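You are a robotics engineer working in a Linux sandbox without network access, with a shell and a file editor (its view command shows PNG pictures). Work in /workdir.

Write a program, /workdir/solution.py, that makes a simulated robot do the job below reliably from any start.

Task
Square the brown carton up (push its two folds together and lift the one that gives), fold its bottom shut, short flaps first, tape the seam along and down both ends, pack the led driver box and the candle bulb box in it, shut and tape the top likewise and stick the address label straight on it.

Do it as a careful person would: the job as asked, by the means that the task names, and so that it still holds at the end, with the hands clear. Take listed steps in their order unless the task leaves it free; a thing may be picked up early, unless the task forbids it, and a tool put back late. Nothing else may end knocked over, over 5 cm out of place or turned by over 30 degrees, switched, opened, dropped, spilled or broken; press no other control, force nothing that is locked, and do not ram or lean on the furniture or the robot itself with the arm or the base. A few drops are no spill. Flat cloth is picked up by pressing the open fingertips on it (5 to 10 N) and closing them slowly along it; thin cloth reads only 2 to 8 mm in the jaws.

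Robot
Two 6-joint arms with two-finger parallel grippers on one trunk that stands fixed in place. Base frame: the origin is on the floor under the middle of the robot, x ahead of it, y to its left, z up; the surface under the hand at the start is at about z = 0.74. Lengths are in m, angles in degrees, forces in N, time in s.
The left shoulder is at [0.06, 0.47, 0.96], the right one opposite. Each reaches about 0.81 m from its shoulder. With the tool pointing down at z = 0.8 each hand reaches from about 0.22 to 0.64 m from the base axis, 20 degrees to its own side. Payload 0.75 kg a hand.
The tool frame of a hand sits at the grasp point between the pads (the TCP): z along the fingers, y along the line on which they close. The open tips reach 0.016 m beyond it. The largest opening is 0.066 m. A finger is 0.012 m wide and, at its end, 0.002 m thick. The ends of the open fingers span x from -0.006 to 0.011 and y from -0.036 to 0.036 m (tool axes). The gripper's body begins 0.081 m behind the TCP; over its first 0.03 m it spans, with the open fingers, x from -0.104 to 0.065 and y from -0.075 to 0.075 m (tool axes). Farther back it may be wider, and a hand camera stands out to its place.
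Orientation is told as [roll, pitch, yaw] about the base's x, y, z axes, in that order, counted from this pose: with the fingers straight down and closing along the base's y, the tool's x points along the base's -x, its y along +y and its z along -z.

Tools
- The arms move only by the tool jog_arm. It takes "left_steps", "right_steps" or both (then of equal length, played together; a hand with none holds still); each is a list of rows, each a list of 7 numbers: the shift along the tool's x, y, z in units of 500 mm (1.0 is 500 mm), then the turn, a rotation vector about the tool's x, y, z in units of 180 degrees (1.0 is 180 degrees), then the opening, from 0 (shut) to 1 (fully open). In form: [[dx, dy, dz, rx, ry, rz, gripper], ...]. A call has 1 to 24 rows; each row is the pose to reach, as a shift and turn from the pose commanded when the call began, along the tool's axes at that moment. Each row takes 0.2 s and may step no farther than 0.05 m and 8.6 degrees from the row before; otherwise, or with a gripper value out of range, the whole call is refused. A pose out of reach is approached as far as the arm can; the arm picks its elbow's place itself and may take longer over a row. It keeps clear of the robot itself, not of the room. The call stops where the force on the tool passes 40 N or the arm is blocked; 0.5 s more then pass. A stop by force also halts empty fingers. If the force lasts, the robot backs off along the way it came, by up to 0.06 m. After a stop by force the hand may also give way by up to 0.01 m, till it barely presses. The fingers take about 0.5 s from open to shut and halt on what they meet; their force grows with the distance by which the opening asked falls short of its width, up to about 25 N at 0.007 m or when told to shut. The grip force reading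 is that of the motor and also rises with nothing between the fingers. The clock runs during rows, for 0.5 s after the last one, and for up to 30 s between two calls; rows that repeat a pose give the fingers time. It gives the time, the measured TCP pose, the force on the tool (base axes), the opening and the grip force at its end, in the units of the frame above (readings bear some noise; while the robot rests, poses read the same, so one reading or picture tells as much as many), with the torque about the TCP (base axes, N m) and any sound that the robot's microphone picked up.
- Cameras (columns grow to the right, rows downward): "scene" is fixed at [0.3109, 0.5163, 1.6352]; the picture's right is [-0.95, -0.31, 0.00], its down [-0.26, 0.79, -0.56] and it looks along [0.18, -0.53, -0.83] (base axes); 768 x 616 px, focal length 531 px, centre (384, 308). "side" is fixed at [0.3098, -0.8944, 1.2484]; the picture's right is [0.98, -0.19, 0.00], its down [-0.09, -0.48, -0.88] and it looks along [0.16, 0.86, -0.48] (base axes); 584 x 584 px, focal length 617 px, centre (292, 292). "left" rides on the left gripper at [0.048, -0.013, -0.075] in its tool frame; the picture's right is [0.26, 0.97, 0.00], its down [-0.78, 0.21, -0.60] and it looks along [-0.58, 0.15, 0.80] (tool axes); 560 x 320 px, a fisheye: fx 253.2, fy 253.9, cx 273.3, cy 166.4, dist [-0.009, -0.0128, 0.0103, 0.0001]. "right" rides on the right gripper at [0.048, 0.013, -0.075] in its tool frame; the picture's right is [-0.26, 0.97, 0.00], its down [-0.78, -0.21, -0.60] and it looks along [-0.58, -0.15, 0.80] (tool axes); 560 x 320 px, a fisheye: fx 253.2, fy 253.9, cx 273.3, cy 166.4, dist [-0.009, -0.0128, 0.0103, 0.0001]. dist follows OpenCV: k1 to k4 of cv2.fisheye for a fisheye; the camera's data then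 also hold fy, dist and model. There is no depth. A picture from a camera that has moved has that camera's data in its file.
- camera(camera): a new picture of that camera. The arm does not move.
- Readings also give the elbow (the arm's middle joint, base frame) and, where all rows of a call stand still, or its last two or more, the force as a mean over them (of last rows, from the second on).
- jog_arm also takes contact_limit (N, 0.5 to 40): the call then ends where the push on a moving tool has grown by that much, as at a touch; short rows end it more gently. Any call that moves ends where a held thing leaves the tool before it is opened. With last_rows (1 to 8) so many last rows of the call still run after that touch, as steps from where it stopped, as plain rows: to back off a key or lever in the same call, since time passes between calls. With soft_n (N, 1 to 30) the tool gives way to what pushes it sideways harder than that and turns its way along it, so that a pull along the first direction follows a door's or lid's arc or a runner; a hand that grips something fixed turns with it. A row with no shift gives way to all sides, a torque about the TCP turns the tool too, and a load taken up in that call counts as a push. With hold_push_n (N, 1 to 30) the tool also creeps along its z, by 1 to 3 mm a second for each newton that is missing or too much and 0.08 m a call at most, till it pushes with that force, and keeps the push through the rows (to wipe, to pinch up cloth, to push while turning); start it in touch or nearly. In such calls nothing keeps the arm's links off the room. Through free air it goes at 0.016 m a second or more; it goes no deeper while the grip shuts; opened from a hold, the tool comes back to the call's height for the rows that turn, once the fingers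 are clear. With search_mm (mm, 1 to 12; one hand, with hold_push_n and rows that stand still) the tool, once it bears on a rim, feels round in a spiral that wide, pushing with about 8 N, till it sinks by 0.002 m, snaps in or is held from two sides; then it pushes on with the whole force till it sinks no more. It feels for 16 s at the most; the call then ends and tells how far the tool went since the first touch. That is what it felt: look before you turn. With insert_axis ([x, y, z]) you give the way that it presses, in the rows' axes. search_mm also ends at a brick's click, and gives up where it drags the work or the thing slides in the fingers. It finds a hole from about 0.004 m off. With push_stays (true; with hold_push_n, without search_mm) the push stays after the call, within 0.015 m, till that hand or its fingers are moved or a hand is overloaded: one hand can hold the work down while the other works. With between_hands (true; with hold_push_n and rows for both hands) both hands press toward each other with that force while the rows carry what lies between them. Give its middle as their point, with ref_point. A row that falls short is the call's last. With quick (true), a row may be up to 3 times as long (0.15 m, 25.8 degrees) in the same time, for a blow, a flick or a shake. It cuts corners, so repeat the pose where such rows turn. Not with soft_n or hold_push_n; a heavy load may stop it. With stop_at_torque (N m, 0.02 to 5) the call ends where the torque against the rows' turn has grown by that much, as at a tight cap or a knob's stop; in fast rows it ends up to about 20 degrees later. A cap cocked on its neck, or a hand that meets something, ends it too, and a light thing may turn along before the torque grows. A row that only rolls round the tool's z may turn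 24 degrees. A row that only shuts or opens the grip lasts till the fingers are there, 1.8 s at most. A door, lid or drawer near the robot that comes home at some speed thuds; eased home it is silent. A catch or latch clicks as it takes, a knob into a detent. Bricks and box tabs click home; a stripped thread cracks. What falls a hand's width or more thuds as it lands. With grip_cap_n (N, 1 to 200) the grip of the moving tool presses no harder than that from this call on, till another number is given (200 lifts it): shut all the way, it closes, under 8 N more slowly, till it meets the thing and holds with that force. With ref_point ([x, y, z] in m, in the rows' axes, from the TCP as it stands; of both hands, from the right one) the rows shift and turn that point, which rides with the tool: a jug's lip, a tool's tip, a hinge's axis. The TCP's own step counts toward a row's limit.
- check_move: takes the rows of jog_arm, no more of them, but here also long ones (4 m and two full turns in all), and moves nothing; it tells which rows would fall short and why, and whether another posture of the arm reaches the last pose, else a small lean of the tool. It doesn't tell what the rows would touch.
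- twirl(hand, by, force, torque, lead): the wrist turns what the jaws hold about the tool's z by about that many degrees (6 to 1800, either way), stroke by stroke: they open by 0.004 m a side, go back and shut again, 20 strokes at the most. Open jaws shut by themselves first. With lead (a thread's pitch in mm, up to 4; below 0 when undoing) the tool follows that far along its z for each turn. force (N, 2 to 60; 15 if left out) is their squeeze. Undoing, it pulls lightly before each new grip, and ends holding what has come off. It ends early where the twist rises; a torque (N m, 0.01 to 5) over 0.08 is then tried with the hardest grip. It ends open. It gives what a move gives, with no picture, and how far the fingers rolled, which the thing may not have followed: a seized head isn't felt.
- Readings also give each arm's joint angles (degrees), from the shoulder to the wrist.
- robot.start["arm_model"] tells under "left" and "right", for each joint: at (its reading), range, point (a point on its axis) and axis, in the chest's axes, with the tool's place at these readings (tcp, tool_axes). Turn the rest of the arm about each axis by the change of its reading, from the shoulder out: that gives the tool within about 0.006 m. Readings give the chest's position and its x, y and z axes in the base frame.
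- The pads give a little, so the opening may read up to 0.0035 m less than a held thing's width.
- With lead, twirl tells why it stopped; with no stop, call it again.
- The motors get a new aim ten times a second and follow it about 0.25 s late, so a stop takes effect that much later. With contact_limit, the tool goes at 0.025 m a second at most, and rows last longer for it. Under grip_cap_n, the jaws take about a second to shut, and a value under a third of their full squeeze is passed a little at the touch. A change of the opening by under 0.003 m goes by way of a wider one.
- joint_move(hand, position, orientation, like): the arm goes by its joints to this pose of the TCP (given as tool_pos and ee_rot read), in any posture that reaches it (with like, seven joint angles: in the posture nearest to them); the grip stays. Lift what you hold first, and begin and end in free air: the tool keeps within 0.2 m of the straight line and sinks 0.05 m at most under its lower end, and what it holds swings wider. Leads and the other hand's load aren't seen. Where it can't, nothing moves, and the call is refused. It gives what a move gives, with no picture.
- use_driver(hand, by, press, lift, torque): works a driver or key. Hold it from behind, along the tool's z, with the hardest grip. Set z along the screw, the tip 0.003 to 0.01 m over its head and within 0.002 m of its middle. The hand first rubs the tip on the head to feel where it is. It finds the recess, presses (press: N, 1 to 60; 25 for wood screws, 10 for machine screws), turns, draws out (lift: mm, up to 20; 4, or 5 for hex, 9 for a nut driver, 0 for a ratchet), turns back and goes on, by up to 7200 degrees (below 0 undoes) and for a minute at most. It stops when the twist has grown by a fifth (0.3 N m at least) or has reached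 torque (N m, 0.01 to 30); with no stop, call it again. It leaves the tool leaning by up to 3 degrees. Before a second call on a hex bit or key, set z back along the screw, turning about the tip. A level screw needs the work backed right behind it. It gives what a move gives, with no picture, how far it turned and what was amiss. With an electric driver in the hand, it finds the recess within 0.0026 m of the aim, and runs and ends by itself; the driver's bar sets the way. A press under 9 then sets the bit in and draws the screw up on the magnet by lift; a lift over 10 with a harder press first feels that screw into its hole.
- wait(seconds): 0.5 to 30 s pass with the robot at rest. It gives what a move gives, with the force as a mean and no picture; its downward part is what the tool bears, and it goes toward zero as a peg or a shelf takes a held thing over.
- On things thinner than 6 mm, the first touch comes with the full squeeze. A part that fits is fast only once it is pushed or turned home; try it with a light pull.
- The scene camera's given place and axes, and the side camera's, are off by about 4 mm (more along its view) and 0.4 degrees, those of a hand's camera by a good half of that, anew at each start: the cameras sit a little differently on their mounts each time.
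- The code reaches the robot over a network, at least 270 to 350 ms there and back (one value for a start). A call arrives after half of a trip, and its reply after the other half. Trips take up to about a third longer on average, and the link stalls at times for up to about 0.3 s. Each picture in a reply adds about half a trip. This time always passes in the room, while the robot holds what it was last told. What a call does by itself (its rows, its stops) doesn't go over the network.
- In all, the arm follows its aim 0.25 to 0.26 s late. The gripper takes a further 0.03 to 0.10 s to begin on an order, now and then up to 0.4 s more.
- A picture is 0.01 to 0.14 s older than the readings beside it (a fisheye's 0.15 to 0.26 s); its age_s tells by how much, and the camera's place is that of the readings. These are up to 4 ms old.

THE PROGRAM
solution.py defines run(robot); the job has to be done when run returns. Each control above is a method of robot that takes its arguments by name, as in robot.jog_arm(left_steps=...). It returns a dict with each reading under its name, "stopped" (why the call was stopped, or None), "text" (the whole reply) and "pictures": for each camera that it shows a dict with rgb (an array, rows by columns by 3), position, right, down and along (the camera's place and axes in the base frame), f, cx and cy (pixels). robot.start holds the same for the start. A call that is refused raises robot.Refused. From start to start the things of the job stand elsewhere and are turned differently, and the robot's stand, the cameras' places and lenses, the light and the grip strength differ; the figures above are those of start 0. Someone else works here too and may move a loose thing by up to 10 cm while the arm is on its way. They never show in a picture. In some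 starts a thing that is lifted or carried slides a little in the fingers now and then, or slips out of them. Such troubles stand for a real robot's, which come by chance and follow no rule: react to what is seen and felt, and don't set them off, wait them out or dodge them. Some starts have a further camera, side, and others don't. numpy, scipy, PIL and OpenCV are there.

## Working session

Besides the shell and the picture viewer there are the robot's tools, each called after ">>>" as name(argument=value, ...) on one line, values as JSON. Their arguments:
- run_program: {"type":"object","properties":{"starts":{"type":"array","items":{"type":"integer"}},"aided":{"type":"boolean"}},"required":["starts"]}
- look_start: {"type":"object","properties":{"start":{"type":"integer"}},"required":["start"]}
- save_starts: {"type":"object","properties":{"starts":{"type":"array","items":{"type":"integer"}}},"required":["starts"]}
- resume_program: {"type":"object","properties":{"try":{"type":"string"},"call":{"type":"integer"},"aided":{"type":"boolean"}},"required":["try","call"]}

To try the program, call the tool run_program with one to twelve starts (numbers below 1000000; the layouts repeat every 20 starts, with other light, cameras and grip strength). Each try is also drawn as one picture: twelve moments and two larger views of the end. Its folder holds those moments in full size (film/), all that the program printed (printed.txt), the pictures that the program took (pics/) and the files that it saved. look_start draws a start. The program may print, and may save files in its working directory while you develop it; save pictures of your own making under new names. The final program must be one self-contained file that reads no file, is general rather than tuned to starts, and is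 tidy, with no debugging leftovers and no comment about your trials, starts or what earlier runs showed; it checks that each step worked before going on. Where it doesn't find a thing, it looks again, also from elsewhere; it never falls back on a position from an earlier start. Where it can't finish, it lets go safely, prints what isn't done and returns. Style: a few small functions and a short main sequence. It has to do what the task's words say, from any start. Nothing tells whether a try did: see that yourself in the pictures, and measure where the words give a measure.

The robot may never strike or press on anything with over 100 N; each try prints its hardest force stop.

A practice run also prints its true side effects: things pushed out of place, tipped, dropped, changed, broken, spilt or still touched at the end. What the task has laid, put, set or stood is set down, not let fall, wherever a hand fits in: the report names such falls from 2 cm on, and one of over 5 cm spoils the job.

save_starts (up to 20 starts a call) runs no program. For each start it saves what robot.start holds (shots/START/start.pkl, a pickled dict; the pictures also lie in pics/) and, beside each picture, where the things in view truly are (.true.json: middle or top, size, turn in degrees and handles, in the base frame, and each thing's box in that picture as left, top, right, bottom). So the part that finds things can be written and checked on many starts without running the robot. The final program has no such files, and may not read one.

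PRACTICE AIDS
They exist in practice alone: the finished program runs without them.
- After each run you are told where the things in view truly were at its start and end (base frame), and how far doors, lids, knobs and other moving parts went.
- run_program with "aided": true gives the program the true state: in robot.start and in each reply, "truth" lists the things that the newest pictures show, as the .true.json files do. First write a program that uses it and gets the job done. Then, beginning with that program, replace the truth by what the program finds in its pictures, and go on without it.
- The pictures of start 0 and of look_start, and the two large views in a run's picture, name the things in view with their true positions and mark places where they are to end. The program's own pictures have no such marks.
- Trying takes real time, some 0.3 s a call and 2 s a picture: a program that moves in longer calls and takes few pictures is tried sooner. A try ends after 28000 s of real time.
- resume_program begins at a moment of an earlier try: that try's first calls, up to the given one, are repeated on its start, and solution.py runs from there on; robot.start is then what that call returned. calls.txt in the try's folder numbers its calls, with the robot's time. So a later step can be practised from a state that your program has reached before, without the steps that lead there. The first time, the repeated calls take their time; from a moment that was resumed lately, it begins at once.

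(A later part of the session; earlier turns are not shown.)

>>> run_program(starts=[312,313,314,315,316,317,318,319,320,321,322,323])

```text
start 312: the program ran to its end; ended at 1760 s after 685 calls; force stops 1, the hardest at 40 N; side effects: none; picture: runs/106_start312/film.png
truly, at the start (base frame, m): brown carton middle [0.481, 0.231, 0.742], turned 110.0 degrees; led driver box middle [0.354, -0.21, 0.76], turned 61.0 degrees; brown carton inside top [0.523, 0.247, 0.813], turned 110.0 degrees; candle bulb box middle [0.464, -0.198, 0.76], turned -86.0 degrees; address label middle [0.663, -0.159, 0.815], turned -88.0 degrees; brown carton left top flap middle [0.414, 0.174, 0.748], turned to 0.0 degrees (shut 90.0, open 0.0); brown carton front top flap middle [0.4, 0.201, 0.742], turned to 0.0 degrees (shut 90.0, open 0.0); brown carton left wall middle [0.492, 0.203, 0.748], turned to 2.0 degrees (shut 90.0, open 0.0); brown carton back top flap middle [0.352, 0.332, 0.751], turned to 0.0 degrees (shut 90.0, open 0.0); brown carton right top flap middle [0.345, 0.362, 0.744], turned to -0.0 degrees (shut 90.0, open 0.0); brown carton back wall middle [0.432, 0.362, 0.751], turned to 178.0 degrees (shut 90.0, open 0.0); brown carton left bottom flap middle [0.569, 0.232, 0.748], turned to 0.0 degrees (shut 90.0, open 0.0); brown carton front bottom flap middle [0.562, 0.261, 0.742], turned to 0.0 degrees (shut 90.0, open 0.0); brown carton right wall middle [0.422, 0.391, 0.744], turned to 2.0 degrees (shut 90.0, open 0.0); brown carton back bottom flap middle [0.513, 0.392, 0.751], turned to 0.0 degrees (shut 90.0, open 0.0); brown carton right bottom flap middle [0.499, 0.419, 0.744], turned to -0.0 degrees (shut 90.0, open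 0.0)
truly, at the end (base frame, m): brown carton middle [0.367, -0.125, 0.792], turned 155.0 degrees; led driver box middle [0.4, -0.103, 0.767], turned 155.0 degrees; brown carton inside top [0.397, -0.06, 0.748], turned 155.0 degrees; candle bulb box middle [0.433, -0.04, 0.767], turned -25.0 degrees; address label middle [0.663, -0.159, 0.815], turned -88.0 degrees; red banana plug middle [0.569, -0.511, 0.746], turned 0.0 degrees; brown carton front top flap middle [0.382, -0.093, 0.843], turned to 90.4 degrees (shut 90.0, open 0.0)
truly, parts that move: brown carton left top flap turns from 90 (shut) to 0 (open) degrees: 0 at the start, 0 to 97.8 on the way, 90 at the end; brown carton front top flap turns from 90 (shut) to 0 (open) degrees: 0 at the start, -67.4 to 90.4 on the way, 90.4 at the end; brown carton left wall turns from 90 (shut) to 0 (open) degrees: 2 at the start, 2 to 135 on the way, 87.2 at the end; brown carton back top flap turns from 90 (shut) to 0 (open) degrees: 0 at the start, -69.2 to 90.5 on the way, 90.2 at the end; brown carton right top flap turns from 90 (shut) to 0 (open) degrees: -0 at the start, -0 to 172 on the way, 94 at the end; brown carton back wall turns from 90 (shut) to 0 (open) degrees: 178 at the start, 45 to 178 on the way, 92.8 at the end; brown carton left bottom flap turns from 90 (shut) to 0 (open) degrees: 0 at the start, 0 to 172 on the way, 89.8 at the end; brown carton front bottom flap turns from 90 (shut) to 0 (open) degrees: 0 at the start, -4.6 to 91 on the way, 90.1 at the end
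tape the top: some of the tape is missing
tape the top: stopped in row 12 (left hand): the force on the tool passed its limit at 40 N (the readings are from after the stop); the commanded pose is now the measured one
tape the top: some of the tape is missing
tape the top: the tape gun has slid in the jaws
tape the top: some of the tape is missing
tape the top: the tape gun has slid in the jaws
tape the top: some of the tape is missing
Not done: tape the top, turn the carton toward the label, stick the label on

start 313: the program ran to its end; ended at 1482 s after 555 calls; force stops 0; side effects: none; picture: runs/106_start313/film.png
truly, at the start (base frame, m): brown carton middle [0.392, 0.216, 0.742], turned -41.0 degrees; led driver box middle [0.36, -0.221, 0.76], turned -166.0 degrees; brown carton inside top [0.363, 0.182, 0.813], turned -41.0 degrees; candle bulb box middle [0.378, -0.093, 0.76], turned -17.0 degrees; address label middle [0.559, -0.155, 0.815], turned -116.0 degrees; brown carton left bottom flap middle [0.316, 0.173, 0.748], turned to 0.0 degrees (shut 90.0, open 0.0); brown carton front bottom flap middle [0.336, 0.15, 0.742], turned to 0.0 degrees (shut 90.0, open 0.0); brown carton left wall middle [0.369, 0.235, 0.748], turned to 2.0 degrees (shut 90.0, open 0.0); brown carton back bottom flap middle [0.442, 0.059, 0.751], turned to 0.0 degrees (shut 90.0, open 0.0); brown carton back wall middle [0.498, 0.124, 0.751], turned to 178.0 degrees (shut 90.0, open 0.0); brown carton left top flap middle [0.423, 0.298, 0.748], turned to 0.0 degrees (shut 90.0, open 0.0); brown carton front top flap middle [0.449, 0.281, 0.742], turned to 0.0 degrees (shut 90.0, open 0.0); brown carton back top flap middle [0.555, 0.19, 0.751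], turned to 0.0 degrees (shut 90.0, open 0.0); label feeder middle [0.583, -0.166, 0.777], turned -116.0 degrees
truly, at the end (base frame, m): brown carton middle [0.378, 0.058, 0.792], turned -159.0 degrees; led driver box middle [0.393, 0.096, 0.767], turned 23.0 degrees; brown carton inside top [0.353, 0.125, 0.748], turned -159.0 degrees; candle bulb box middle [0.364, 0.16, 0.767], turned 21.0 degrees; address label middle [0.347, 0.119, 0.845], turned -68.0 degrees; brown carton back top flap middle [0.334, 0.156, 0.843], turned to 90.2 degrees (shut 90.0, open 0.0); brown carton back wall middle [0.322, 0.19, 0.792], turned to 92.8 degrees (shut 90.0, open 0.0); red banana plug middle [0.519, -0.511, 0.746], turned 0.0 degrees; brown carton left top flap middle [0.412, 0.145, 0.839], turned to 89.9 degrees (shut 90.0, open 0.0); red banana plug middle [0.561, -0.511, 0.746], turned 0.0 degrees; brown carton right top flap middle [0.287, 0.102, 0.837], turned to 92.8 degrees (shut 90.0, open 0.0); brown carton left wall middle [0.445, 0.16, 0.792], turned to 87.2 degrees (shut 90.0, open 0.0); red patch lead middle [0.54, -0.623, 0.742]; brown carton front top flap middle [0.366, 0.091, 0.843], turned to 90.2 degrees (shut 90.0, open 0.0); brown carton back bottom flap middle [0.334, 0.156, 0.742], turned to 90.0 degrees (shut 90.0, open 0.0)
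truly, parts that move: brown carton left bottom flap turns from 90 (shut) to 0 (open) degrees: 0 at the start, 0 to 172 on the way, 89.8 at the end; brown carton front bottom flap turns from 90 (shut) to 0 (open) degrees: 0 at the start, -4.4 to 90.9 on the way, 90 at the end; brown carton left wall turns from 90 (shut) to 0 (open) degrees: 2 at the start, 2 to 135 on the way, 87.2 at the end; brown carton back bottom flap turns from 90 (shut) to 0 (open) degrees: 0 at the start, 0 to 90.9 on the way, 90 at the end; brown carton back wall turns from 90 (shut) to 0 (open) degrees: 178 at the start, 45 to 178 on the way, 92.8 at the end; brown carton left top flap turns from 90 (shut) to 0 (open) degrees: 0 at the start, 0 to 100.7 on the way, 89.9 at the end; brown carton front top flap turns from 90 (shut) to 0 (open) degrees: 0 at the start, -71.9 to 90.4 on the way, 90.2 at the end; brown carton back top flap turns from 90 (shut) to 0 (open) degrees: 0 at the start, -69 to 90.4 on the way, 90.2 at the end

start 314: the program ran to its end; ended at 1647 s after 632 calls; force stops 1, the hardest at 40 N; side effects: none; picture: runs/106_start314/film.png
truly, at the start (base frame, m): brown carton middle [0.448, 0.275, 0.742], turned 64.0 degrees; led driver box middle [0.426, 0.082, 0.76], turned -173.0 degrees; brown carton inside top [0.489, 0.256, 0.813], turned 64.0 degrees; candle bulb box middle [0.4, -0.139, 0.76], turned -80.0 degrees; address label middle [0.571, -0.113, 0.815], turned -95.0 degrees; brown carton left top flap middle [0.361, 0.284, 0.748], turned to 0.0 degrees (shut 90.0, open 0.0); brown carton left wall middle [0.435, 0.248, 0.748], turned to 2.0 degrees (shut 90.0, open 0.0); brown carton front top flap middle [0.371,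 0.313, 0.742], turned to 0.0 degrees (shut 90.0, open 0.0); brown carton left bottom flap middle [0.51, 0.212, 0.748], turned to 0.0 degrees (shut 90.0, open 0.0); brown carton front bottom flap middle [0.526, 0.238, 0.742], turned to 0.0 degrees (shut 90.0, open 0.0); brown carton back top flap middle [0.431, 0.439, 0.751], turned to 0.0 degrees (shut 90.0, open 0.0); brown carton back wall middle [0.509, 0.401, 0.751], turned to 178.0 degrees (shut 90.0, open 0.0); label feeder middle [0.597, -0.115, 0.777], turned -95.0 degrees; brown carton right top flap middle [0.448, 0.464, 0.744], turned to -0.0 degrees (shut 90.0, open 0.0); brown carton right wall middle [0.522, 0.429, 0.744], turned to 2.0 degrees (shut 90.0, open 0.0); brown carton back bottom flap middle [0.587, 0.364, 0.751], turned to 0.0 degrees (shut 90.0, open 0.0)
truly, at the end (base frame, m): brown carton middle [0.38, 0.056, 0.792], turned -160.0 degrees; led driver box middle [0.392, 0.098, 0.767], turned -157.0 degrees; brown carton inside top [0.355, 0.123, 0.748], turned -160.0 degrees; candle bulb box middle [0.367, 0.166, 0.767], turned 20.0 degrees; address label middle [0.349, 0.116, 0.845], turned -70.0 degrees; red banana plug middle [0.469, -0.461, 0.746], turned 0.0 degrees; brown carton back top flap middle [0.336, 0.154, 0.843], turned to 90.2 degrees (shut 90.0, open 0.0); brown carton back wall middle [0.324, 0.188, 0.792], turned to 92.7 degrees (shut 90.0, open 0.0); red banana plug middle [0.511, -0.461, 0.746], turned 0.0 degrees; red patch lead middle [0.49, -0.573, 0.742]; brown carton left top flap middle [0.415, 0.143, 0.839], turned to 89.9 degrees (shut 90.0, open 0.0); brown carton right top flap middle [0.289, 0.1, 0.837], turned to 93.8 degrees (shut 90.0, open 0.0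); brown carton left wall middle [0.447, 0.157, 0.792], turned to 87.3 degrees (shut 90.0, open 0.0); blue banana plug middle [0.559, -0.571, 0.746], turned 0.0 degrees; brown carton front top flap middle [0.368, 0.089, 0.843], turned to 90.3 degrees (shut 90.0, open 0.0); brown carton back bottom flap middle [0.336, 0.154, 0.742], turned to 90.0 degrees (shut 90.0, open 0.0)
truly, parts that move: brown carton left top flap turns from 90 (shut) to 0 (open) degrees: 0 at the start, 0 to 99 on the way, 89.9 at the end; brown carton left wall turns from 90 (shut) to 0 (open) degrees: 2 at the start, 2 to 135 on the way, 87.3 at the end; brown carton front top flap turns from 90 (shut) to 0 (open) degrees: 0 at the start, -69.1 to 90.4 on the way, 90.3 at the end; brown carton left bottom flap turns from 90 (shut) to 0 (open) degrees: 0 at the start, 0 to 172 on the way, 89.8 at the end; brown carton front bottom flap turns from 90 (shut) to 0 (open) degrees: 0 at the start, -8.5 to 90.8 on the way, 90 at the end; brown carton back top flap turns from 90 (shut) to 0 (open) degrees: 0 at the start, -68.5 to 90.5 on the way, 90.2 at the end; brown carton back wall turns from 90 (shut) to 0 (open) degrees: 178 at the start, 45 to 178 on the way, 92.7 at the end; brown carton right top flap turns from 90 (shut) to 0 (open) degrees: -0 at the start, -0 to 172 on the way, 93.8 at the end
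square it up and stand it bottom up: stopped in row 4 (right hand): the force on the tool passed its limit at 40 N (the readings are from after the stop); the commanded pose is now the measured one
square it up and stand it bottom up: the carton is not to be seen as it should be

start 315: the program ran to its end; ended at 1568 s after 591 calls; force stops 0; side effects: none; picture: runs/106_start315/film.png
truly, at the start (base frame, m): brown carton middle [0.422, 0.268, 0.742], turned -73.0 degrees; led driver box middle [0.325, -0.247, 0.76], turned -173.0 degrees; brown carton inside top [0.379, 0.255, 0.813], turned -73.0 degrees; candle bulb box middle [0.383, -0.1, 0.76], turned 92.0 degrees; address label middle [0.532, -0.101, 0.815], turned -124.0 degrees; label feeder middle [0.554, -0.115, 0.777], turned -124.0 degrees; brown carton right bottom flap middle [0.393, 0.081, 0.744], turned to -0.0 degrees (shut 90.0, open 0.0); brown carton back bottom flap middle [0.38, 0.109, 0.751], turned to 0.0 degrees (shut 90.0, open 0.0); brown carton left bottom flap middle [0.334, 0.273, 0.748], turned to 0.0 degrees (shut 90.0, open 0.0); brown carton front bottom flap middle [0.339, 0.243, 0.742], turned to 0.0 degrees (shut 90.0, open 0.0); brown carton left wall middle [0.413, 0.297, 0.748], turned to 2.0 degrees (shut 90.0, open 0.0); brown carton right wall middle [0.472, 0.106, 0.744], turned to 2.0 degrees (shut 90.0, open 0.0); brown carton back wall middle [0.463, 0.135, 0.751], turned to 178.0 degrees (shut 90.0, open 0.0); brown carton left top flap middle [0.491, 0.321, 0.748], turned to 0.0 degrees (shut 90.0, open 0.0); brown carton front top flap middle [0.504, 0.294, 0.742], turned to 0.0 degrees (shut 90.0, open 0.0); brown carton back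 top flap middle [0.545, 0.16, 0.751], turned to 0.0 degrees (shut 90.0, open 0.0)
truly, at the end (base frame, m): led driver box middle [0.389, 0.101, 0.767], turned -157.0 degrees; brown carton inside top [0.354, 0.127, 0.748], turned -158.0 degrees; candle bulb box middle [0.364, 0.168, 0.767], turned -158.0 degrees; address label middle [0.352, 0.12, 0.845], turned -69.0 degrees; brown carton back top flap middle [0.335, 0.158, 0.843], turned to 90.2 degrees (shut 90.0, open 0.0); brown carton back wall middle [0.322, 0.192, 0.792], turned to 92.7 degrees (shut 90.0, open 0.0); red banana plug middle [0.519, -0.461, 0.746], turned 0.0 degrees; brown carton left top flap middle [0.413, 0.149, 0.839], turned to 89.9 degrees (shut 90.0, open 0.0); red banana plug middle [0.561, -0.461, 0.746], turned 0.0 degrees; red patch lead middle [0.54, -0.573, 0.742]; brown carton right top flap middle [0.289, 0.103, 0.835], turned to 96.7 degrees (shut 90.0, open 0.0); brown carton left wall middle [0.446, 0.164, 0.792], turned to 87.3 degrees (shut 90.0, open 0.0); brown carton front top flap middle [0.368, 0.094, 0.843], turned to 90.2 degrees (shut 90.0, open 0.0); brown carton back bottom flap middle [0.335, 0.158, 0.742], turned to 90.0 degrees (shut 90.0, open 0.0)
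truly, parts that move: brown carton right bottom flap turns from 90 (shut) to 0 (open) degrees: -0 at the start, -0 to 172 on the way, 89.7 at the end; brown carton back bottom flap turns from 90 (shut) to 0 (open) degrees: 0 at the start, -1 to 90.7 on the way, 90 at the end; brown carton left bottom flap turns from 90 (shut) to 0 (open) degrees: 0 at the start, -0.2 to 172 on the way, 89.8 at the end; brown carton front bottom flap turns from 90 (shut) to 0 (open) degrees: 0 at the start, -8.3 to 90.9 on the way, 90 at the end; brown carton left wall turns from 90 (shut) to 0 (open) degrees: 2 at the start, 2 to 135 on the way, 87.3 at the end; brown carton right wall turns from 90 (shut) to 0 (open) degrees: 2 at the start, 2 to 135 on the way, 87.3 at the end; brown carton back wall turns from 90 (shut) to 0 (open) degrees: 178 at the start, 45 to 178 on the way, 92.7 at the end; brown carton left top flap turns from 90 (shut) to 0 (open) degrees: 0 at the start, -0.3 to 97.8 on the way, 89.9 at the end
make room at the candle bulb box: the candle bulb box has moved

start 316: the program ran to its end; ended at 1463 s after 549 calls; force stops 0; side effects: none; picture: runs/106_start316/film.png
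truly, at the start (base frame, m): brown carton middle [0.493, 0.22, 0.742], turned -106.0 degrees; led driver box middle [0.313, -0.168, 0.76], turned -80.0 degrees; brown carton inside top [0.45, 0.232, 0.813], turned -106.0 degrees; candle bulb box middle [0.424, -0.223, 0.76], turned 79.0 degrees; address label middle [0.558, -0.114, 0.815], turned -97.0 degrees; label feeder middle [0.584, -0.117, 0.777], turned -97.0 degrees; brown carton right wall middle [0.448, 0.056, 0.744], turned to 2.0 degrees (shut 90.0, open 0.0); brown carton back bottom flap middle [0.373, 0.109, 0.751], turned to 0.0 degrees (shut 90.0, open 0.0); brown carton right bottom flap middle [0.368, 0.079, 0.744], turned to -0.0 degrees (shut 90.0, open 0.0); brown carton back wall middle [0.456, 0.086, 0.751], turned to 178.0 degrees (shut 90.0, open 0.0); brown carton front bottom flap middle [0.41, 0.243, 0.742], turned to 0.0 degrees (shut 90.0, open 0.0); brown carton back top flap middle [0.539, 0.062, 0.751], turned to 0.0 degrees (shut 90.0, open 0.0); brown carton left bottom flap middle [0.422, 0.271, 0.748], turned to 0.0 degrees (shut 90.0, open 0.0); brown carton left wall middle [0.501, 0.249, 0.748], turned to 2.0 degrees (shut 90.0, open 0.0); red banana plug middle [0.519, -0.461, 0.746], turned 0.0 degrees; brown carton front top flap middle [0.577, 0.197, 0.742], turned to 0.0 degrees (shut 90.0, open 0.0)
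truly, at the end (base frame, m): brown carton middle [0.38, 0.057, 0.792], turned -158.0 degrees; led driver box middle [0.392, 0.098, 0.767], turned 22.0 degrees; brown carton inside top [0.353, 0.124, 0.748], turned -158.0 degrees; candle bulb box middle [0.363, 0.165, 0.767], turned -158.0 degrees; address label middle [0.348, 0.118, 0.845], turned -68.0 degrees; brown carton back top flap middle [0.334, 0.155, 0.843], turned to 90.2 degrees (shut 90.0, open 0.0); brown carton back wall middle [0.321, 0.188, 0.792], turned to 92.8 degrees (shut 90.0, open 0.0); red banana plug middle [0.519, -0.461, 0.746], turned 0.0 degrees; brown carton left top flap middle [0.412, 0.146, 0.839], turned to 89.9 degrees (shut 90.0, open 0.0); red banana plug middle [0.561, -0.461, 0.746], turned 0.0 degrees; red patch lead middle [0.54, -0.573, 0.742]; brown carton right top flap middle [0.288, 0.1, 0.836], turned to 94.6 degrees (shut 90.0, open 0.0); brown carton left wall middle [0.445, 0.16, 0.792], turned to 87.2 degrees (shut 90.0, open 0.0); brown carton front top flap middle [0.366, 0.09, 0.843], turned to 90.2 degrees (shut 90.0, open 0.0); brown carton back bottom flap middle [0.334, 0.155, 0.742], turned to 90.0 degrees (shut 90.0, open 0.0); blue banana plug middle [0.609, -0.571, 0.746], turned 0.0 degrees
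truly, parts that move: brown carton right wall turns from 90 (shut) to 0 (open) degrees: 2 at the start, 2 to 135 on the way, 87.2 at the end; brown carton back bottom flap turns from 90 (shut) to 0 (open) degrees: 0 at the start, 0 to 90.7 on the way, 90 at the end; brown carton right bottom flap turns from 90 (shut) to 0 (open) degrees: -0 at the start, -0 to 172 on the way, 89.7 at the end; brown carton back wall turns from 90 (shut) to 0 (open) degrees: 178 at the start, 45 to 178 on the way, 92.8 at the end; brown carton front bottom flap turns from 90 (shut) to 0 (open) degrees: 0 at the start, -7.5 to 91 on the way, 90 at the end; brown carton back top flap turns from 90 (shut) to 0 (open) degrees: 0 at the start, -68.4 to 90.5 on the way, 90.2 at the end; brown carton left bottom flap turns from 90 (shut) to 0 (open) degrees: 0 at the start, 0 to 172 on the way, 89.8 at the end; brown carton left wall turns from 90 (shut) to 0 (open) degrees: 2 at the start, 2 to 135 on the way, 87.2 at the end

start 317: the program ran to its end; ended at 1612 s after 591 calls; force stops 0; side effects: none; picture: runs/106_start317/film.png
truly, at the start (base frame, m): brown carton middle [0.506, 0.179, 0.742], turned 102.0 degrees; led driver box middle [0.388, -0.271, 0.76], turned 53.0 degrees; brown carton inside top [0.549, 0.188, 0.813], turned 102.0 degrees; candle bulb box middle [0.534, -0.106, 0.76], turned -76.0 degrees; address label middle [0.636, -0.142, 0.815], turned -96.0 degrees; brown carton left top flap middle [0.431, 0.133, 0.748], turned to 0.0 degrees (shut 90.0, open 0.0); brown carton front top flap middle [0.421, 0.161, 0.742], turned to 0.0 degrees (shut 90.0, open 0.0); brown carton back top flap middle [0.393, 0.298, 0.751], turned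 to 0.0 degrees (shut 90.0, open 0.0); brown carton left wall middle [0.512, 0.149, 0.748], turned to 2.0 degrees (shut 90.0, open 0.0); brown carton right top flap middle [0.391, 0.329, 0.744], turned to -0.0 degrees (shut 90.0, open 0.0); brown carton back wall middle [0.477, 0.316, 0.751], turned to 178.0 degrees (shut 90.0, open 0.0); brown carton right wall middle [0.471, 0.346, 0.744], turned to 2.0 degrees (shut 90.0, open 0.0); brown carton left bottom flap middle [0.593, 0.166, 0.748], turned to 0.0 degrees (shut 90.0, open 0.0); brown carton front bottom flap middle [0.59, 0.196, 0.742], turned to 0.0 degrees (shut 90.0, open 0.0); brown carton back bottom flap middle [0.562, 0.333, 0.751], turned to 0.0 degrees (shut 90.0, open 0.0); brown carton right bottom flap middle [0.552, 0.362, 0.744], turned to -0.0 degrees (shut 90.0, open 0.0)
truly, at the end (base frame, m): brown carton middle [0.413, 0.055, 0.792], turned -160.0 degrees; led driver box middle [0.427, 0.096, 0.767], turned -159.0 degrees; brown carton inside top [0.388, 0.122, 0.748], turned -160.0 degrees; candle bulb box middle [0.399, 0.164, 0.767], turned 21.0 degrees; address label middle [0.383, 0.119, 0.845], turned -69.0 degrees; brown carton back top flap middle [0.369, 0.154, 0.843], turned to 90.2 degrees (shut 90.0, open 0.0); brown carton back wall middle [0.357, 0.187, 0.792], turned to 92.8 degrees (shut 90.0, open 0.0); brown carton left top flap middle [0.448, 0.143, 0.839], turned to 90.0 degrees (shut 90.0, open 0.0); brown carton right top flap middle [0.322, 0.1, 0.837], turned to 94.2 degrees (shut 90.0, open 0.0); red banana plug middle [0.569, -0.511, 0.746], turned 0.0 degrees; brown carton front top flap middle [0.401, 0.089, 0.843], turned to 90.3 degrees (shut 90.0, open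 0.0); brown carton left wall middle [0.481, 0.157, 0.792], turned to 87.2 degrees (shut 90.0, open 0.0); brown carton back bottom flap middle [0.369, 0.154, 0.742], turned to 90.0 degrees (shut 90.0, open 0.0); red banana plug middle [0.611, -0.511, 0.746], turned 0.0 degrees
truly, parts that move: brown carton left top flap turns from 90 (shut) to 0 (open) degrees: 0 at the start, 0 to 99.3 on the way, 90 at the end; brown carton front top flap turns from 90 (shut) to 0 (open) degrees: 0 at the start, -69.1 to 90.4 on the way, 90.3 at the end; brown carton back top flap turns from 90 (shut) to 0 (open) degrees: 0 at the start, -73.9 to 90.5 on the way, 90.2 at the end; brown carton left wall turns from 90 (shut) to 0 (open) degrees: 2 at the start, 2 to 135 on the way, 87.2 at the end; brown carton right top flap turns from 90 (shut) to 0 (open) degrees: -0 at the start, -0 to 172 on the way, 94.2 at the end; brown carton back wall turns from 90 (shut) to 0 (open) degrees: 178 at the start, 45 to 178 on the way, 92.8 at the end; brown carton right wall turns from 90 (shut) to 0 (open) degrees: 2 at the start, 2 to 135 on the way, 87.2 at the end; brown carton left bottom flap turns from 90 (shut) to 0 (open) degrees: 0 at the start, 0 to 172 on the way, 89.8 at the end

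start 318: the program ran to its end; ended at 1527 s after 563 calls; force stops 0; side effects: none; picture: runs/106_start318/film.png
truly, at the start (base frame, m): brown carton middle [0.45, 0.244, 0.742], turned -7.0 degrees; led driver box middle [0.357, -0.018, 0.76], turned 88.0 degrees; brown carton inside top [0.445, 0.2, 0.813], turned -7.0 degrees; candle bulb box middle [0.353, -0.181, 0.76], turned 110.0 degrees; address label middle [0.556, -0.091, 0.815], turned -66.0 degrees; brown carton left wall middle [0.42, 0.248, 0.748], turned to 2.0 degrees (shut 90.0, open 0.0); brown carton left bottom flap middle [0.41, 0.166, 0.748], turned to 0.0 degrees (shut 90.0, open 0.0); brown carton left top flap middle [0.43, 0.33, 0.748], turned to 0.0 degrees (shut 90.0, open 0.0); brown carton front bottom flap middle [0.439, 0.159, 0.742], turned to 0.0 degrees (shut 90.0, open 0.0); brown carton front top flap middle [0.46, 0.33, 0.742], turned to 0.0 degrees (shut 90.0, open 0.0); brown carton back wall middle [0.589, 0.227, 0.751], turned to 178.0 degrees (shut 90.0, open 0.0); brown carton back bottom flap middle [0.578, 0.142, 0.751], turned to 0.0 degrees (shut 90.0, open 0.0); brown carton back top flap middle [0.599, 0.313, 0.751], turned to 0.0 degrees (shut 90.0, open 0.0); brown carton right top flap middle [0.629, 0.305, 0.744], turned to -0.0 degrees (shut 90.0, open 0.0); label feeder middle [0.58, -0.081, 0.777], turned -66.0 degrees
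truly, at the end (base frame, m): brown carton middle [0.38, 0.055, 0.792], turned -160.0 degrees; led driver box middle [0.392, 0.098, 0.767], turned -156.0 degrees; brown carton inside top [0.355, 0.122, 0.748], turned -160.0 degrees; candle bulb box middle [0.367, 0.165, 0.767], turned -159.0 degrees; address label middle [0.35, 0.113, 0.845], turned -70.0 degrees; brown carton back top flap middle [0.336, 0.154, 0.843], turned to 90.2 degrees (shut 90.0, open 0.0); brown carton back wall middle [0.324, 0.187, 0.792], turned to 92.8 degrees (shut 90.0, open 0.0); red banana plug middle [0.519, -0.461, 0.746], turned 0.0 degrees; brown carton left top flap middle [0.415, 0.143, 0.839], turned to 90.0 degrees (shut 90.0, open 0.0); red banana plug middle [0.561, -0.461, 0.746], turned 0.0 degrees; red patch lead middle [0.54, -0.573, 0.742]; brown carton right top flap middle [0.289, 0.099, 0.836], turned to 94.6 degrees (shut 90.0, open 0.0); brown carton left wall middle [0.447, 0.157, 0.792], turned to 87.2 degrees (shut 90.0, open 0.0); brown carton front top flap middle [0.368, 0.088, 0.843], turned to 90.3 degrees (shut 90.0, open 0.0); brown carton back bottom flap middle [0.336, 0.154, 0.742], turned to 90.0 degrees (shut 90.0, open 0.0)
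truly, parts that move: brown carton left wall turns from 90 (shut) to 0 (open) degrees: 2 at the start, 2 to 135 on the way, 87.2 at the end; brown carton left bottom flap turns from 90 (shut) to 0 (open) degrees: 0 at the start, 0 to 172 on the way, 89.8 at the end; brown carton left top flap turns from 90 (shut) to 0 (open) degrees: 0 at the start, 0 to 99.7 on the way, 90 at the end; brown carton front bottom flap turns from 90 (shut) to 0 (open) degrees: 0 at the start, -8.5 to 90.9 on the way, 90 at the end; brown carton front top flap turns from 90 (shut) to 0 (open) degrees: 0 at the start, -69.7 to 90.4 on the way, 90.3 at the end; brown carton back wall turns from 90 (shut) to 0 (open) degrees: 178 at the start, 45 to 178 on the way, 92.8 at the end; brown carton back bottom flap turns from 90 (shut) to 0 (open) degrees: 0 at the start, 0 to 90.7 on the way, 90 at the end; brown carton back top flap turns from 90 (shut) to 0 (open) degrees: 0 at the start, -73.9 to 90.5 on the way, 90.2 at the end

start 319: the program ran to its end; ended at 1465 s after 554 calls; force stops 0; side effects: none; picture: runs/106_start319/film.png
truly, at the start (base frame, m): brown carton middle [0.521, 0.203, 0.742], turned -110.0 degrees; led driver box middle [0.312, -0.155, 0.76], turned 110.0 degrees; brown carton inside top [0.479, 0.218, 0.813], turned -110.0 degrees; candle bulb box middle [0.429, -0.211, 0.76], turned 106.0 degrees; address label middle [0.602, -0.192, 0.815], turned -85.0 degrees; brown carton back bottom flap middle [0.393, 0.1, 0.751], turned to 0.0 degrees (shut 90.0, open 0.0); brown carton front bottom flap middle [0.44, 0.232, 0.742], turned to 0.0 degrees (shut 90.0, open 0.0); brown carton left bottom flap middle [0.453, 0.259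, 0.748], turned to 0.0 degrees (shut 90.0, open 0.0); brown carton right bottom flap middle [0.386, 0.071, 0.744], turned to -0.0 degrees (shut 90.0, open 0.0); brown carton back wall middle [0.474, 0.071, 0.751], turned to 178.0 degrees (shut 90.0, open 0.0); brown carton left wall middle [0.531, 0.232, 0.748], turned to 2.0 degrees (shut 90.0, open 0.0); brown carton back top flap middle [0.555, 0.042, 0.751], turned to 0.0 degrees (shut 90.0, open 0.0); brown carton left top flap middle [0.609, 0.204, 0.748], turned to 0.0 degrees (shut 90.0, open 0.0); brown carton front top flap middle [0.602, 0.174, 0.742], turned to 0.0 degrees (shut 90.0, open 0.0); label feeder middle [0.627, -0.19, 0.777], turned -85.0 degrees
truly, at the end (base frame, m): brown carton middle [0.379, 0.059, 0.792], turned -160.0 degrees; led driver box middle [0.39, 0.101, 0.767], turned -157.0 degrees; brown carton inside top [0.354, 0.127, 0.748], turned -160.0 degrees; candle bulb box middle [0.363, 0.166, 0.767], turned -161.0 degrees; address label middle [0.346, 0.124, 0.845], turned -70.0 degrees; brown carton back top flap middle [0.335, 0.158, 0.843], turned to 90.2 degrees (shut 90.0, open 0.0); brown carton back wall middle [0.323, 0.192, 0.792], turned to 92.8 degrees (shut 90.0, open 0.0); red banana plug middle [0.519, -0.51, 0.746], turned 0.0 degrees; brown carton left top flap middle [0.414, 0.147, 0.839], turned to 89.9 degrees (shut 90.0, open 0.0); red banana plug middle [0.561, -0.51, 0.746], turned 0.0 degrees; brown carton right top flap middle [0.288, 0.104, 0.835], turned to 96.8 degrees (shut 90.0, open 0.0); brown carton left wall middle [0.446, 0.161, 0.792], turned to 87.2 degrees (shut 90.0, open 0.0); red patch lead middle [0.54, -0.623, 0.742]; brown carton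 front top flap middle [0.367, 0.093, 0.843], turned to 90.3 degrees (shut 90.0, open 0.0); brown carton back bottom flap middle [0.335, 0.158, 0.742], turned to 90.0 degrees (shut 90.0, open 0.0)
truly, parts that move: brown carton back bottom flap turns from 90 (shut) to 0 (open) degrees: 0 at the start, -1.5 to 90.9 on the way, 90 at the end; brown carton front bottom flap turns from 90 (shut) to 0 (open) degrees: 0 at the start, -3.1 to 91 on the way, 90 at the end; brown carton left bottom flap turns from 90 (shut) to 0 (open) degrees: 0 at the start, 0 to 172 on the way, 89.8 at the end; brown carton right bottom flap turns from 90 (shut) to 0 (open) degrees: -0 at the start, -0 to 172 on the way, 89.7 at the end; brown carton back wall turns from 90 (shut) to 0 (open) degrees: 178 at the start, 45 to 178 on the way, 92.8 at the end; brown carton left wall turns from 90 (shut) to 0 (open) degrees: 2 at the start, 2 to 135 on the way, 87.2 at the end; brown carton back top flap turns from 90 (shut) to 0 (open) degrees: 0 at the start, -72 to 90.5 on the way, 90.2 at the end; brown carton left top flap turns from 90 (shut) to 0 (open) degrees: 0 at the start, 0 to 98.4 on the way, 89.9 at the end

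start 320: the program ran to its end; ended at 1499 s after 549 calls; force stops 0; side effects: none; picture: runs/106_start320/film.png
truly, at the start (base frame, m): brown carton middle [0.434, 0.126, 0.742], turned 52.0 degrees; led driver box middle [0.457, -0.406, 0.76], turned 112.0 degrees; brown carton inside top [0.469, 0.098, 0.813], turned 52.0 degrees; candle bulb box middle [0.475, -0.092, 0.76], turned 158.0 degrees; address label middle [0.588, -0.224, 0.815], turned -106.0 degrees; brown carton left top flap middle [0.351, 0.153, 0.748], turned to 0.0 degrees (shut 90.0, open 0.0); brown carton left wall middle [0.416, 0.102, 0.748], turned to 2.0 degrees (shut 90.0, open 0.0); brown carton front top flap middle [0.367, 0.179, 0.742], turned to 0.0 degrees (shut 90.0, open 0.0); brown carton left bottom flap middle [0.481, 0.051, 0.748], turned to 0.0 degrees (shut 90.0, open 0.0); brown carton front bottom flap middle [0.502, 0.072, 0.742], turned to 0.0 degrees (shut 90.0, open 0.0); label feeder middle [0.613, -0.231, 0.777], turned -106.0 degrees; brown carton back top flap middle [0.453, 0.289, 0.751], turned to 0.0 degrees (shut 90.0, open 0.0); brown carton back wall middle [0.521, 0.235, 0.751], turned to 178.0 degrees (shut 90.0, open 0.0); brown carton right top flap middle [0.475, 0.31, 0.744], turned to -0.0 degrees (shut 90.0, open 0.0); brown carton back bottom flap middle [0.589, 0.182, 0.751], turned to 0.0 degrees (shut 90.0, open 0.0); brown carton right wall middle [0.54, 0.259, 0.744], turned to 2.0 degrees (shut 90.0, open 0.0)
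truly, at the end (base frame, m): brown carton middle [0.414, 0.055, 0.792], turned -160.0 degrees; led driver box middle [0.43, 0.095, 0.767], turned -157.0 degrees; brown carton inside top [0.39, 0.123, 0.748], turned -160.0 degrees; candle bulb box middle [0.402, 0.159, 0.767], turned -161.0 degrees; address label middle [0.386, 0.118, 0.845], turned -70.0 degrees; brown carton back top flap middle [0.372, 0.154, 0.843], turned to 90.2 degrees (shut 90.0, open 0.0); brown carton back wall middle [0.36, 0.188, 0.792], turned to 92.8 degrees (shut 90.0, open 0.0); brown carton left top flap middle [0.45, 0.142, 0.839], turned to 89.9 degrees (shut 90.0, open 0.0); brown carton right top flap middle [0.324, 0.101, 0.837], turned to 94.2 degrees (shut 90.0, open 0.0); red banana plug middle [0.569, -0.561, 0.746], turned 0.0 degrees; brown carton front top flap middle [0.402, 0.089, 0.843], turned to 90.2 degrees (shut 90.0, open 0.0); brown carton left wall middle [0.483, 0.156, 0.792], turned to 87.2 degrees (shut 90.0, open 0.0); brown carton back bottom flap middle [0.372, 0.154, 0.742], turned to 90.0 degrees (shut 90.0, open 0.0); brown carton right wall middle [0.291, 0.087, 0.792], turned to 87.2 degrees (shut 90.0, open 0.0)
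truly, parts that move: brown carton left top flap turns from 90 (shut) to 0 (open) degrees: 0 at the start, 0 to 97.7 on the way, 89.9 at the end; brown carton left wall turns from 90 (shut) to 0 (open) degrees: 2 at the start, 2 to 135 on the way, 87.2 at the end; brown carton front top flap turns from 90 (shut) to 0 (open) degrees: 0 at the start, -70.1 to 90.4 on the way, 90.2 at the end; brown carton left bottom flap turns from 90 (shut) to 0 (open) degrees: 0 at the start, 0 to 172 on the way, 89.8 at the end; brown carton front bottom flap turns from 90 (shut) to 0 (open) degrees: 0 at the start, -7.2 to 91 on the way, 90 at the end; brown carton back top flap turns from 90 (shut) to 0 (open) degrees: 0 at the start, -68 to 90.5 on the way, 90.2 at the end; brown carton back wall turns from 90 (shut) to 0 (open) degrees: 178 at the start, 45 to 178 on the way, 92.8 at the end; brown carton right top flap turns from 90 (shut) to 0 (open) degrees: -0 at the start, -0 to 172 on the way, 94.2 at the end

start 321: the program ran to its end; ended at 1482 s after 572 calls; force stops 0; side effects: none; picture: runs/106_start321/film.png
truly, at the start (base frame, m): brown carton middle [0.372, 0.15, 0.742], turned 44.0 degrees; led driver box middle [0.319, -0.298, 0.76], turned -125.0 degrees; brown carton inside top [0.403, 0.118, 0.813], turned 44.0 degrees; candle bulb box middle [0.474, -0.255, 0.76], turned 111.0 degrees; address label middle [0.612, -0.301, 0.815], turned -93.0 degrees; brown carton left bottom flap middle [0.408, 0.07, 0.748], turned to 0.0 degrees (shut 90.0, open 0.0); brown carton left wall middle [0.351, 0.129, 0.748], turned to 2.0 degrees (shut 90.0, open 0.0); brown carton front bottom flap middle [0.432, 0.088, 0.742], turned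 to 0.0 degrees (shut 90.0, open 0.0); brown carton left top flap middle [0.293, 0.189, 0.748], turned to 0.0 degrees (shut 90.0, open 0.0); brown carton front top flap middle [0.313, 0.213, 0.742], turned to 0.0 degrees (shut 90.0, open 0.0); brown carton back bottom flap middle [0.533, 0.185, 0.751], turned to 0.0 degrees (shut 90.0, open 0.0); brown carton back wall middle [0.473, 0.247, 0.751], turned to 178.0 degrees (shut 90.0, open 0.0); label feeder middle [0.638, -0.302, 0.777], turned -93.0 degrees; brown carton back top flap middle [0.413, 0.309, 0.751], turned to 0.0 degrees (shut 90.0, open 0.0); brown carton right bottom flap middle [0.552, 0.209, 0.744], turned to -0.0 degrees (shut 90.0, open 0.0)
truly, at the end (base frame, m): brown carton middle [0.379, 0.054, 0.792], turned -160.0 degrees; led driver box middle [0.391, 0.096, 0.767], turned 22.0 degrees; brown carton inside top [0.354, 0.122, 0.748], turned -160.0 degrees; candle bulb box middle [0.367, 0.163, 0.767], turned -160.0 degrees; address label middle [0.35, 0.116, 0.845], turned -71.0 degrees; brown carton back top flap middle [0.336, 0.154, 0.843], turned to 90.2 degrees (shut 90.0, open 0.0); brown carton back wall middle [0.324, 0.187, 0.792], turned to 92.8 degrees (shut 90.0, open 0.0); red banana plug middle [0.469, -0.611, 0.746], turned 0.0 degrees; brown carton left top flap middle [0.414, 0.141, 0.839], turned to 89.9 degrees (shut 90.0, open 0.0); red banana plug middle [0.511, -0.611, 0.746], turned 0.0 degrees; brown carton right top flap middle [0.288, 0.1, 0.836], turned to 94.5 degrees (shut 90.0, open 0.0); brown carton left wall middle [0.447, 0.155, 0.792], turned to 87.2 degrees (shut 90.0, open 0.0); brown carton front top flap middle [0.367, 0.088, 0.843], turned to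 90.2 degrees (shut 90.0, open 0.0); brown carton back bottom flap middle [0.336, 0.154, 0.742], turned to 90.0 degrees (shut 90.0, open 0.0)
truly, parts that move: brown carton left bottom flap turns from 90 (shut) to 0 (open) degrees: 0 at the start, 0 to 172 on the way, 89.8 at the end; brown carton left wall turns from 90 (shut) to 0 (open) degrees: 2 at the start, 2 to 135 on the way, 87.2 at the end; brown carton front bottom flap turns from 90 (shut) to 0 (open) degrees: 0 at the start, -8.1 to 90.9 on the way, 90 at the end; brown carton left top flap turns from 90 (shut) to 0 (open) degrees: 0 at the start, 0 to 99.1 on the way, 89.9 at the end; brown carton front top flap turns from 90 (shut) to 0 (open) degrees: 0 at the start, -68.5 to 90.4 on the way, 90.2 at the end; brown carton back bottom flap turns from 90 (shut) to 0 (open) degrees: 0 at the start, 0 to 90.7 on the way, 90 at the end; brown carton back wall turns from 90 (shut) to 0 (open) degrees: 178 at the start, 45 to 178 on the way, 92.8 at the end; brown carton back top flap turns from 90 (shut) to 0 (open) degrees: 0 at the start, -67.4 to 90.5 on the way, 90.2 at the end

start 322: the program ran to its end; ended at 1433 s after 550 calls; force stops 0; side effects: none; picture: runs/106_start322/film.png
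truly, at the start (base frame, m): led driver box middle [0.365, -0.377, 0.76], turned 51.0 degrees; brown carton inside top [0.494, 0.124, 0.813], turned -155.0 degrees; candle bulb box middle [0.402, -0.179, 0.76], turned -106.0 degrees; address label middle [0.527, -0.281, 0.815], turned -105.0 degrees; brown carton back wall middle [0.386, 0.025, 0.751], turned to 178.0 degrees (shut 90.0, open 0.0); brown carton right wall middle [0.358, 0.012, 0.744], turned to 2.0 degrees (shut 90.0, open 0.0); brown carton back bottom flap middle [0.349, 0.103, 0.751], turned to 0.0 degrees (shut 90.0, open 0.0); brown carton right bottom flap middle [0.324, 0.087, 0.744], turned to -0.0 degrees (shut 90.0, open 0.0); brown carton back top flap middle [0.422, -0.053, 0.751], turned to 0.0 degrees (shut 90.0, open 0.0); brown carton front bottom flap middle [0.476, 0.162, 0.742], turned to 0.0 degrees (shut 90.0, open 0.0); brown carton left wall middle [0.54, 0.097, 0.748], turned to 2.0 degrees (shut 90.0, open 0.0); brown carton left bottom flap middle [0.505, 0.171, 0.748], turned to 0.0 degrees (shut 90.0, open 0.0); brown carton front top flap middle [0.549, 0.006, 0.742], turned to 0.0 degrees (shut 90.0, open 0.0); brown carton left top flap middle [0.575, 0.022, 0.748], turned to 0.0 degrees (shut 90.0, open 0.0); label feeder middle [0.552, -0.288, 0.777], turned -105.0 degrees
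truly, at the end (base frame, m): brown carton middle [0.378, 0.056, 0.792], turned -159.0 degrees; led driver box middle [0.388, 0.095, 0.767], turned -160.0 degrees; brown carton inside top [0.353, 0.124, 0.748], turned -159.0 degrees; candle bulb box middle [0.363, 0.166, 0.767], turned 20.0 degrees; address label middle [0.349, 0.118, 0.845], turned -69.0 degrees; brown carton back top flap middle [0.334, 0.155, 0.843], turned to 90.2 degrees (shut 90.0, open 0.0); brown carton back wall middle [0.321, 0.188, 0.792], turned to 92.8 degrees (shut 90.0, open 0.0); brown carton left top flap middle [0.412, 0.144, 0.839], turned to 89.9 degrees (shut 90.0, open 0.0); label feeder middle [0.552, -0.288, 0.777], turned -105.0 degrees; brown carton right top flap middle [0.287, 0.1, 0.835], turned to 96.8 degrees (shut 90.0, open 0.0); brown carton left wall middle [0.445, 0.159, 0.792], turned to 87.2 degrees (shut 90.0, open 0.0); brown carton front top flap middle [0.366, 0.09, 0.843], turned to 90.2 degrees (shut 90.0, open 0.0); red banana plug middle [0.519, -0.661, 0.746], turned 0.0 degrees; brown carton back bottom flap middle [0.334, 0.155, 0.742], turned to 90.0 degrees (shut 90.0, open 0.0)
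truly, parts that move: brown carton back wall turns from 90 (shut) to 0 (open) degrees: 178 at the start, 45 to 178 on the way, 92.8 at the end; brown carton right wall turns from 90 (shut) to 0 (open) degrees: 2 at the start, 2 to 135 on the way, 87.2 at the end; brown carton back bottom flap turns from 90 (shut) to 0 (open) degrees: 0 at the start, 0 to 90.8 on the way, 90 at the end; brown carton right bottom flap turns from 90 (shut) to 0 (open) degrees: -0 at the start, -0 to 172 on the way, 89.7 at the end; brown carton back top flap turns from 90 (shut) to 0 (open) degrees: 0 at the start, -71.5 to 90.5 on the way, 90.2 at the end; brown carton front bottom flap turns from 90 (shut) to 0 (open) degrees: 0 at the start, -4.4 to 90.9 on the way, 90 at the end; brown carton left wall turns from 90 (shut) to 0 (open) degrees: 2 at the start, 2 to 135 on the way, 87.2 at the end; brown carton left bottom flap turns from 90 (shut) to 0 (open) degrees: 0 at the start, 0 to 172 on the way, 89.8 at the end

start 323: the program ran to its end; ended at 1567 s after 585 calls; force stops 0; side effects: none; picture: runs/106_start323/film.png
truly, at the start (base frame, m): led driver box middle [0.353, -0.243, 0.76], turned 100.0 degrees; brown carton inside top [0.486, 0.002, 0.813], turned 173.0 degrees; candle bulb box middle [0.475, -0.274, 0.76], turned -54.0 degrees; address label middle [0.6, -0.233, 0.815], turned -93.0 degrees; brown carton back bottom flap middle [0.352, 0.06, 0.751], turned to 0.0 degrees (shut 90.0, open 0.0); brown carton right bottom flap middle [0.321, 0.059, 0.744], turned to -0.0 degrees (shut 90.0, open 0.0); brown carton back wall middle [0.342, -0.026, 0.751], turned to 178.0 degrees (shut 90.0, open 0.0); brown carton front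 bottom flap middle [0.49, 0.044, 0.742], turned to 0.0 degrees (shut 90.0, open 0.0); brown carton back top flap middle [0.332, -0.112, 0.751], turned to 0.0 degrees (shut 90.0, open 0.0); brown carton right top flap middle [0.302, -0.104, 0.744], turned to -0.0 degrees (shut 90.0, open 0.0); brown carton left bottom flap middle [0.52, 0.036, 0.748], turned to 0.0 degrees (shut 90.0, open 0.0); brown carton left wall middle [0.51, -0.045, 0.748], turned to 2.0 degrees (shut 90.0, open 0.0); brown carton front top flap middle [0.471, -0.128, 0.742], turned to 0.0 degrees (shut 90.0, open 0.0); brown carton left top flap middle [0.501, -0.127, 0.748], turned to 0.0 degrees (shut 90.0, open 0.0); label feeder middle [0.626, -0.234, 0.777], turned -93.0 degrees; blue tape gun middle [0.615, -0.45, 0.769], turned -1.0 degrees
truly, at the end (base frame, m): brown carton middle [0.378, 0.056, 0.792], turned -160.0 degrees; led driver box middle [0.388, 0.096, 0.767], turned -157.0 degrees; brown carton inside top [0.353, 0.124, 0.748], turned -160.0 degrees; candle bulb box middle [0.363, 0.162, 0.767], turned 21.0 degrees; address label middle [0.347, 0.119, 0.845], turned -71.0 degrees; brown carton back top flap middle [0.335, 0.155, 0.843], turned to 90.3 degrees (shut 90.0, open 0.0); brown carton back wall middle [0.322, 0.189, 0.792], turned to 92.8 degrees (shut 90.0, open 0.0); brown carton left top flap middle [0.413, 0.144, 0.839], turned to 89.9 degrees (shut 90.0, open 0.0); red banana plug middle [0.519, -0.561, 0.746], turned 0.0 degrees; brown carton right top flap middle [0.287, 0.101, 0.835], turned to 96.8 degrees (shut 90.0, open 0.0); red banana plug middle [0.561, -0.561, 0.746], turned 0.0 degrees; brown carton left wall middle [0.446, 0.158, 0.792],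 turned to 87.2 degrees (shut 90.0, open 0.0); brown carton front top flap middle [0.366, 0.09, 0.843], turned to 90.3 degrees (shut 90.0, open 0.0); brown carton back bottom flap middle [0.335, 0.155, 0.742], turned to 90.0 degrees (shut 90.0, open 0.0); blue tape gun middle [0.606, -0.458, 0.769], turned -8.0 degrees
truly, parts that move: brown carton back bottom flap turns from 90 (shut) to 0 (open) degrees: 0 at the start, 0 to 90.8 on the way, 90 at the end; brown carton right bottom flap turns from 90 (shut) to 0 (open) degrees: -0 at the start, -0 to 172 on the way, 89.7 at the end; brown carton back wall turns from 90 (shut) to 0 (open) degrees: 178 at the start, 45 to 178 on the way, 92.8 at the end; brown carton front bottom flap turns from 90 (shut) to 0 (open) degrees: 0 at the start, -0.7 to 90.9 on the way, 90 at the end; brown carton back top flap turns from 90 (shut) to 0 (open) degrees: 0 at the start, -71.7 to 90.5 on the way, 90.3 at the end; brown carton right top flap turns from 90 (shut) to 0 (open) degrees: -0 at the start, -0 to 172 on the way, 96.8 at the end; brown carton left bottom flap turns from 90 (shut) to 0 (open) degrees: 0 at the start, 0 to 172 on the way, 89.8 at the end; brown carton left wall turns from 90 (shut) to 0 (open) degrees: 2 at the start, 2 to 135 on the way, 87.2 at the end
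make room at the candle bulb box: the candle bulb box has moved
```

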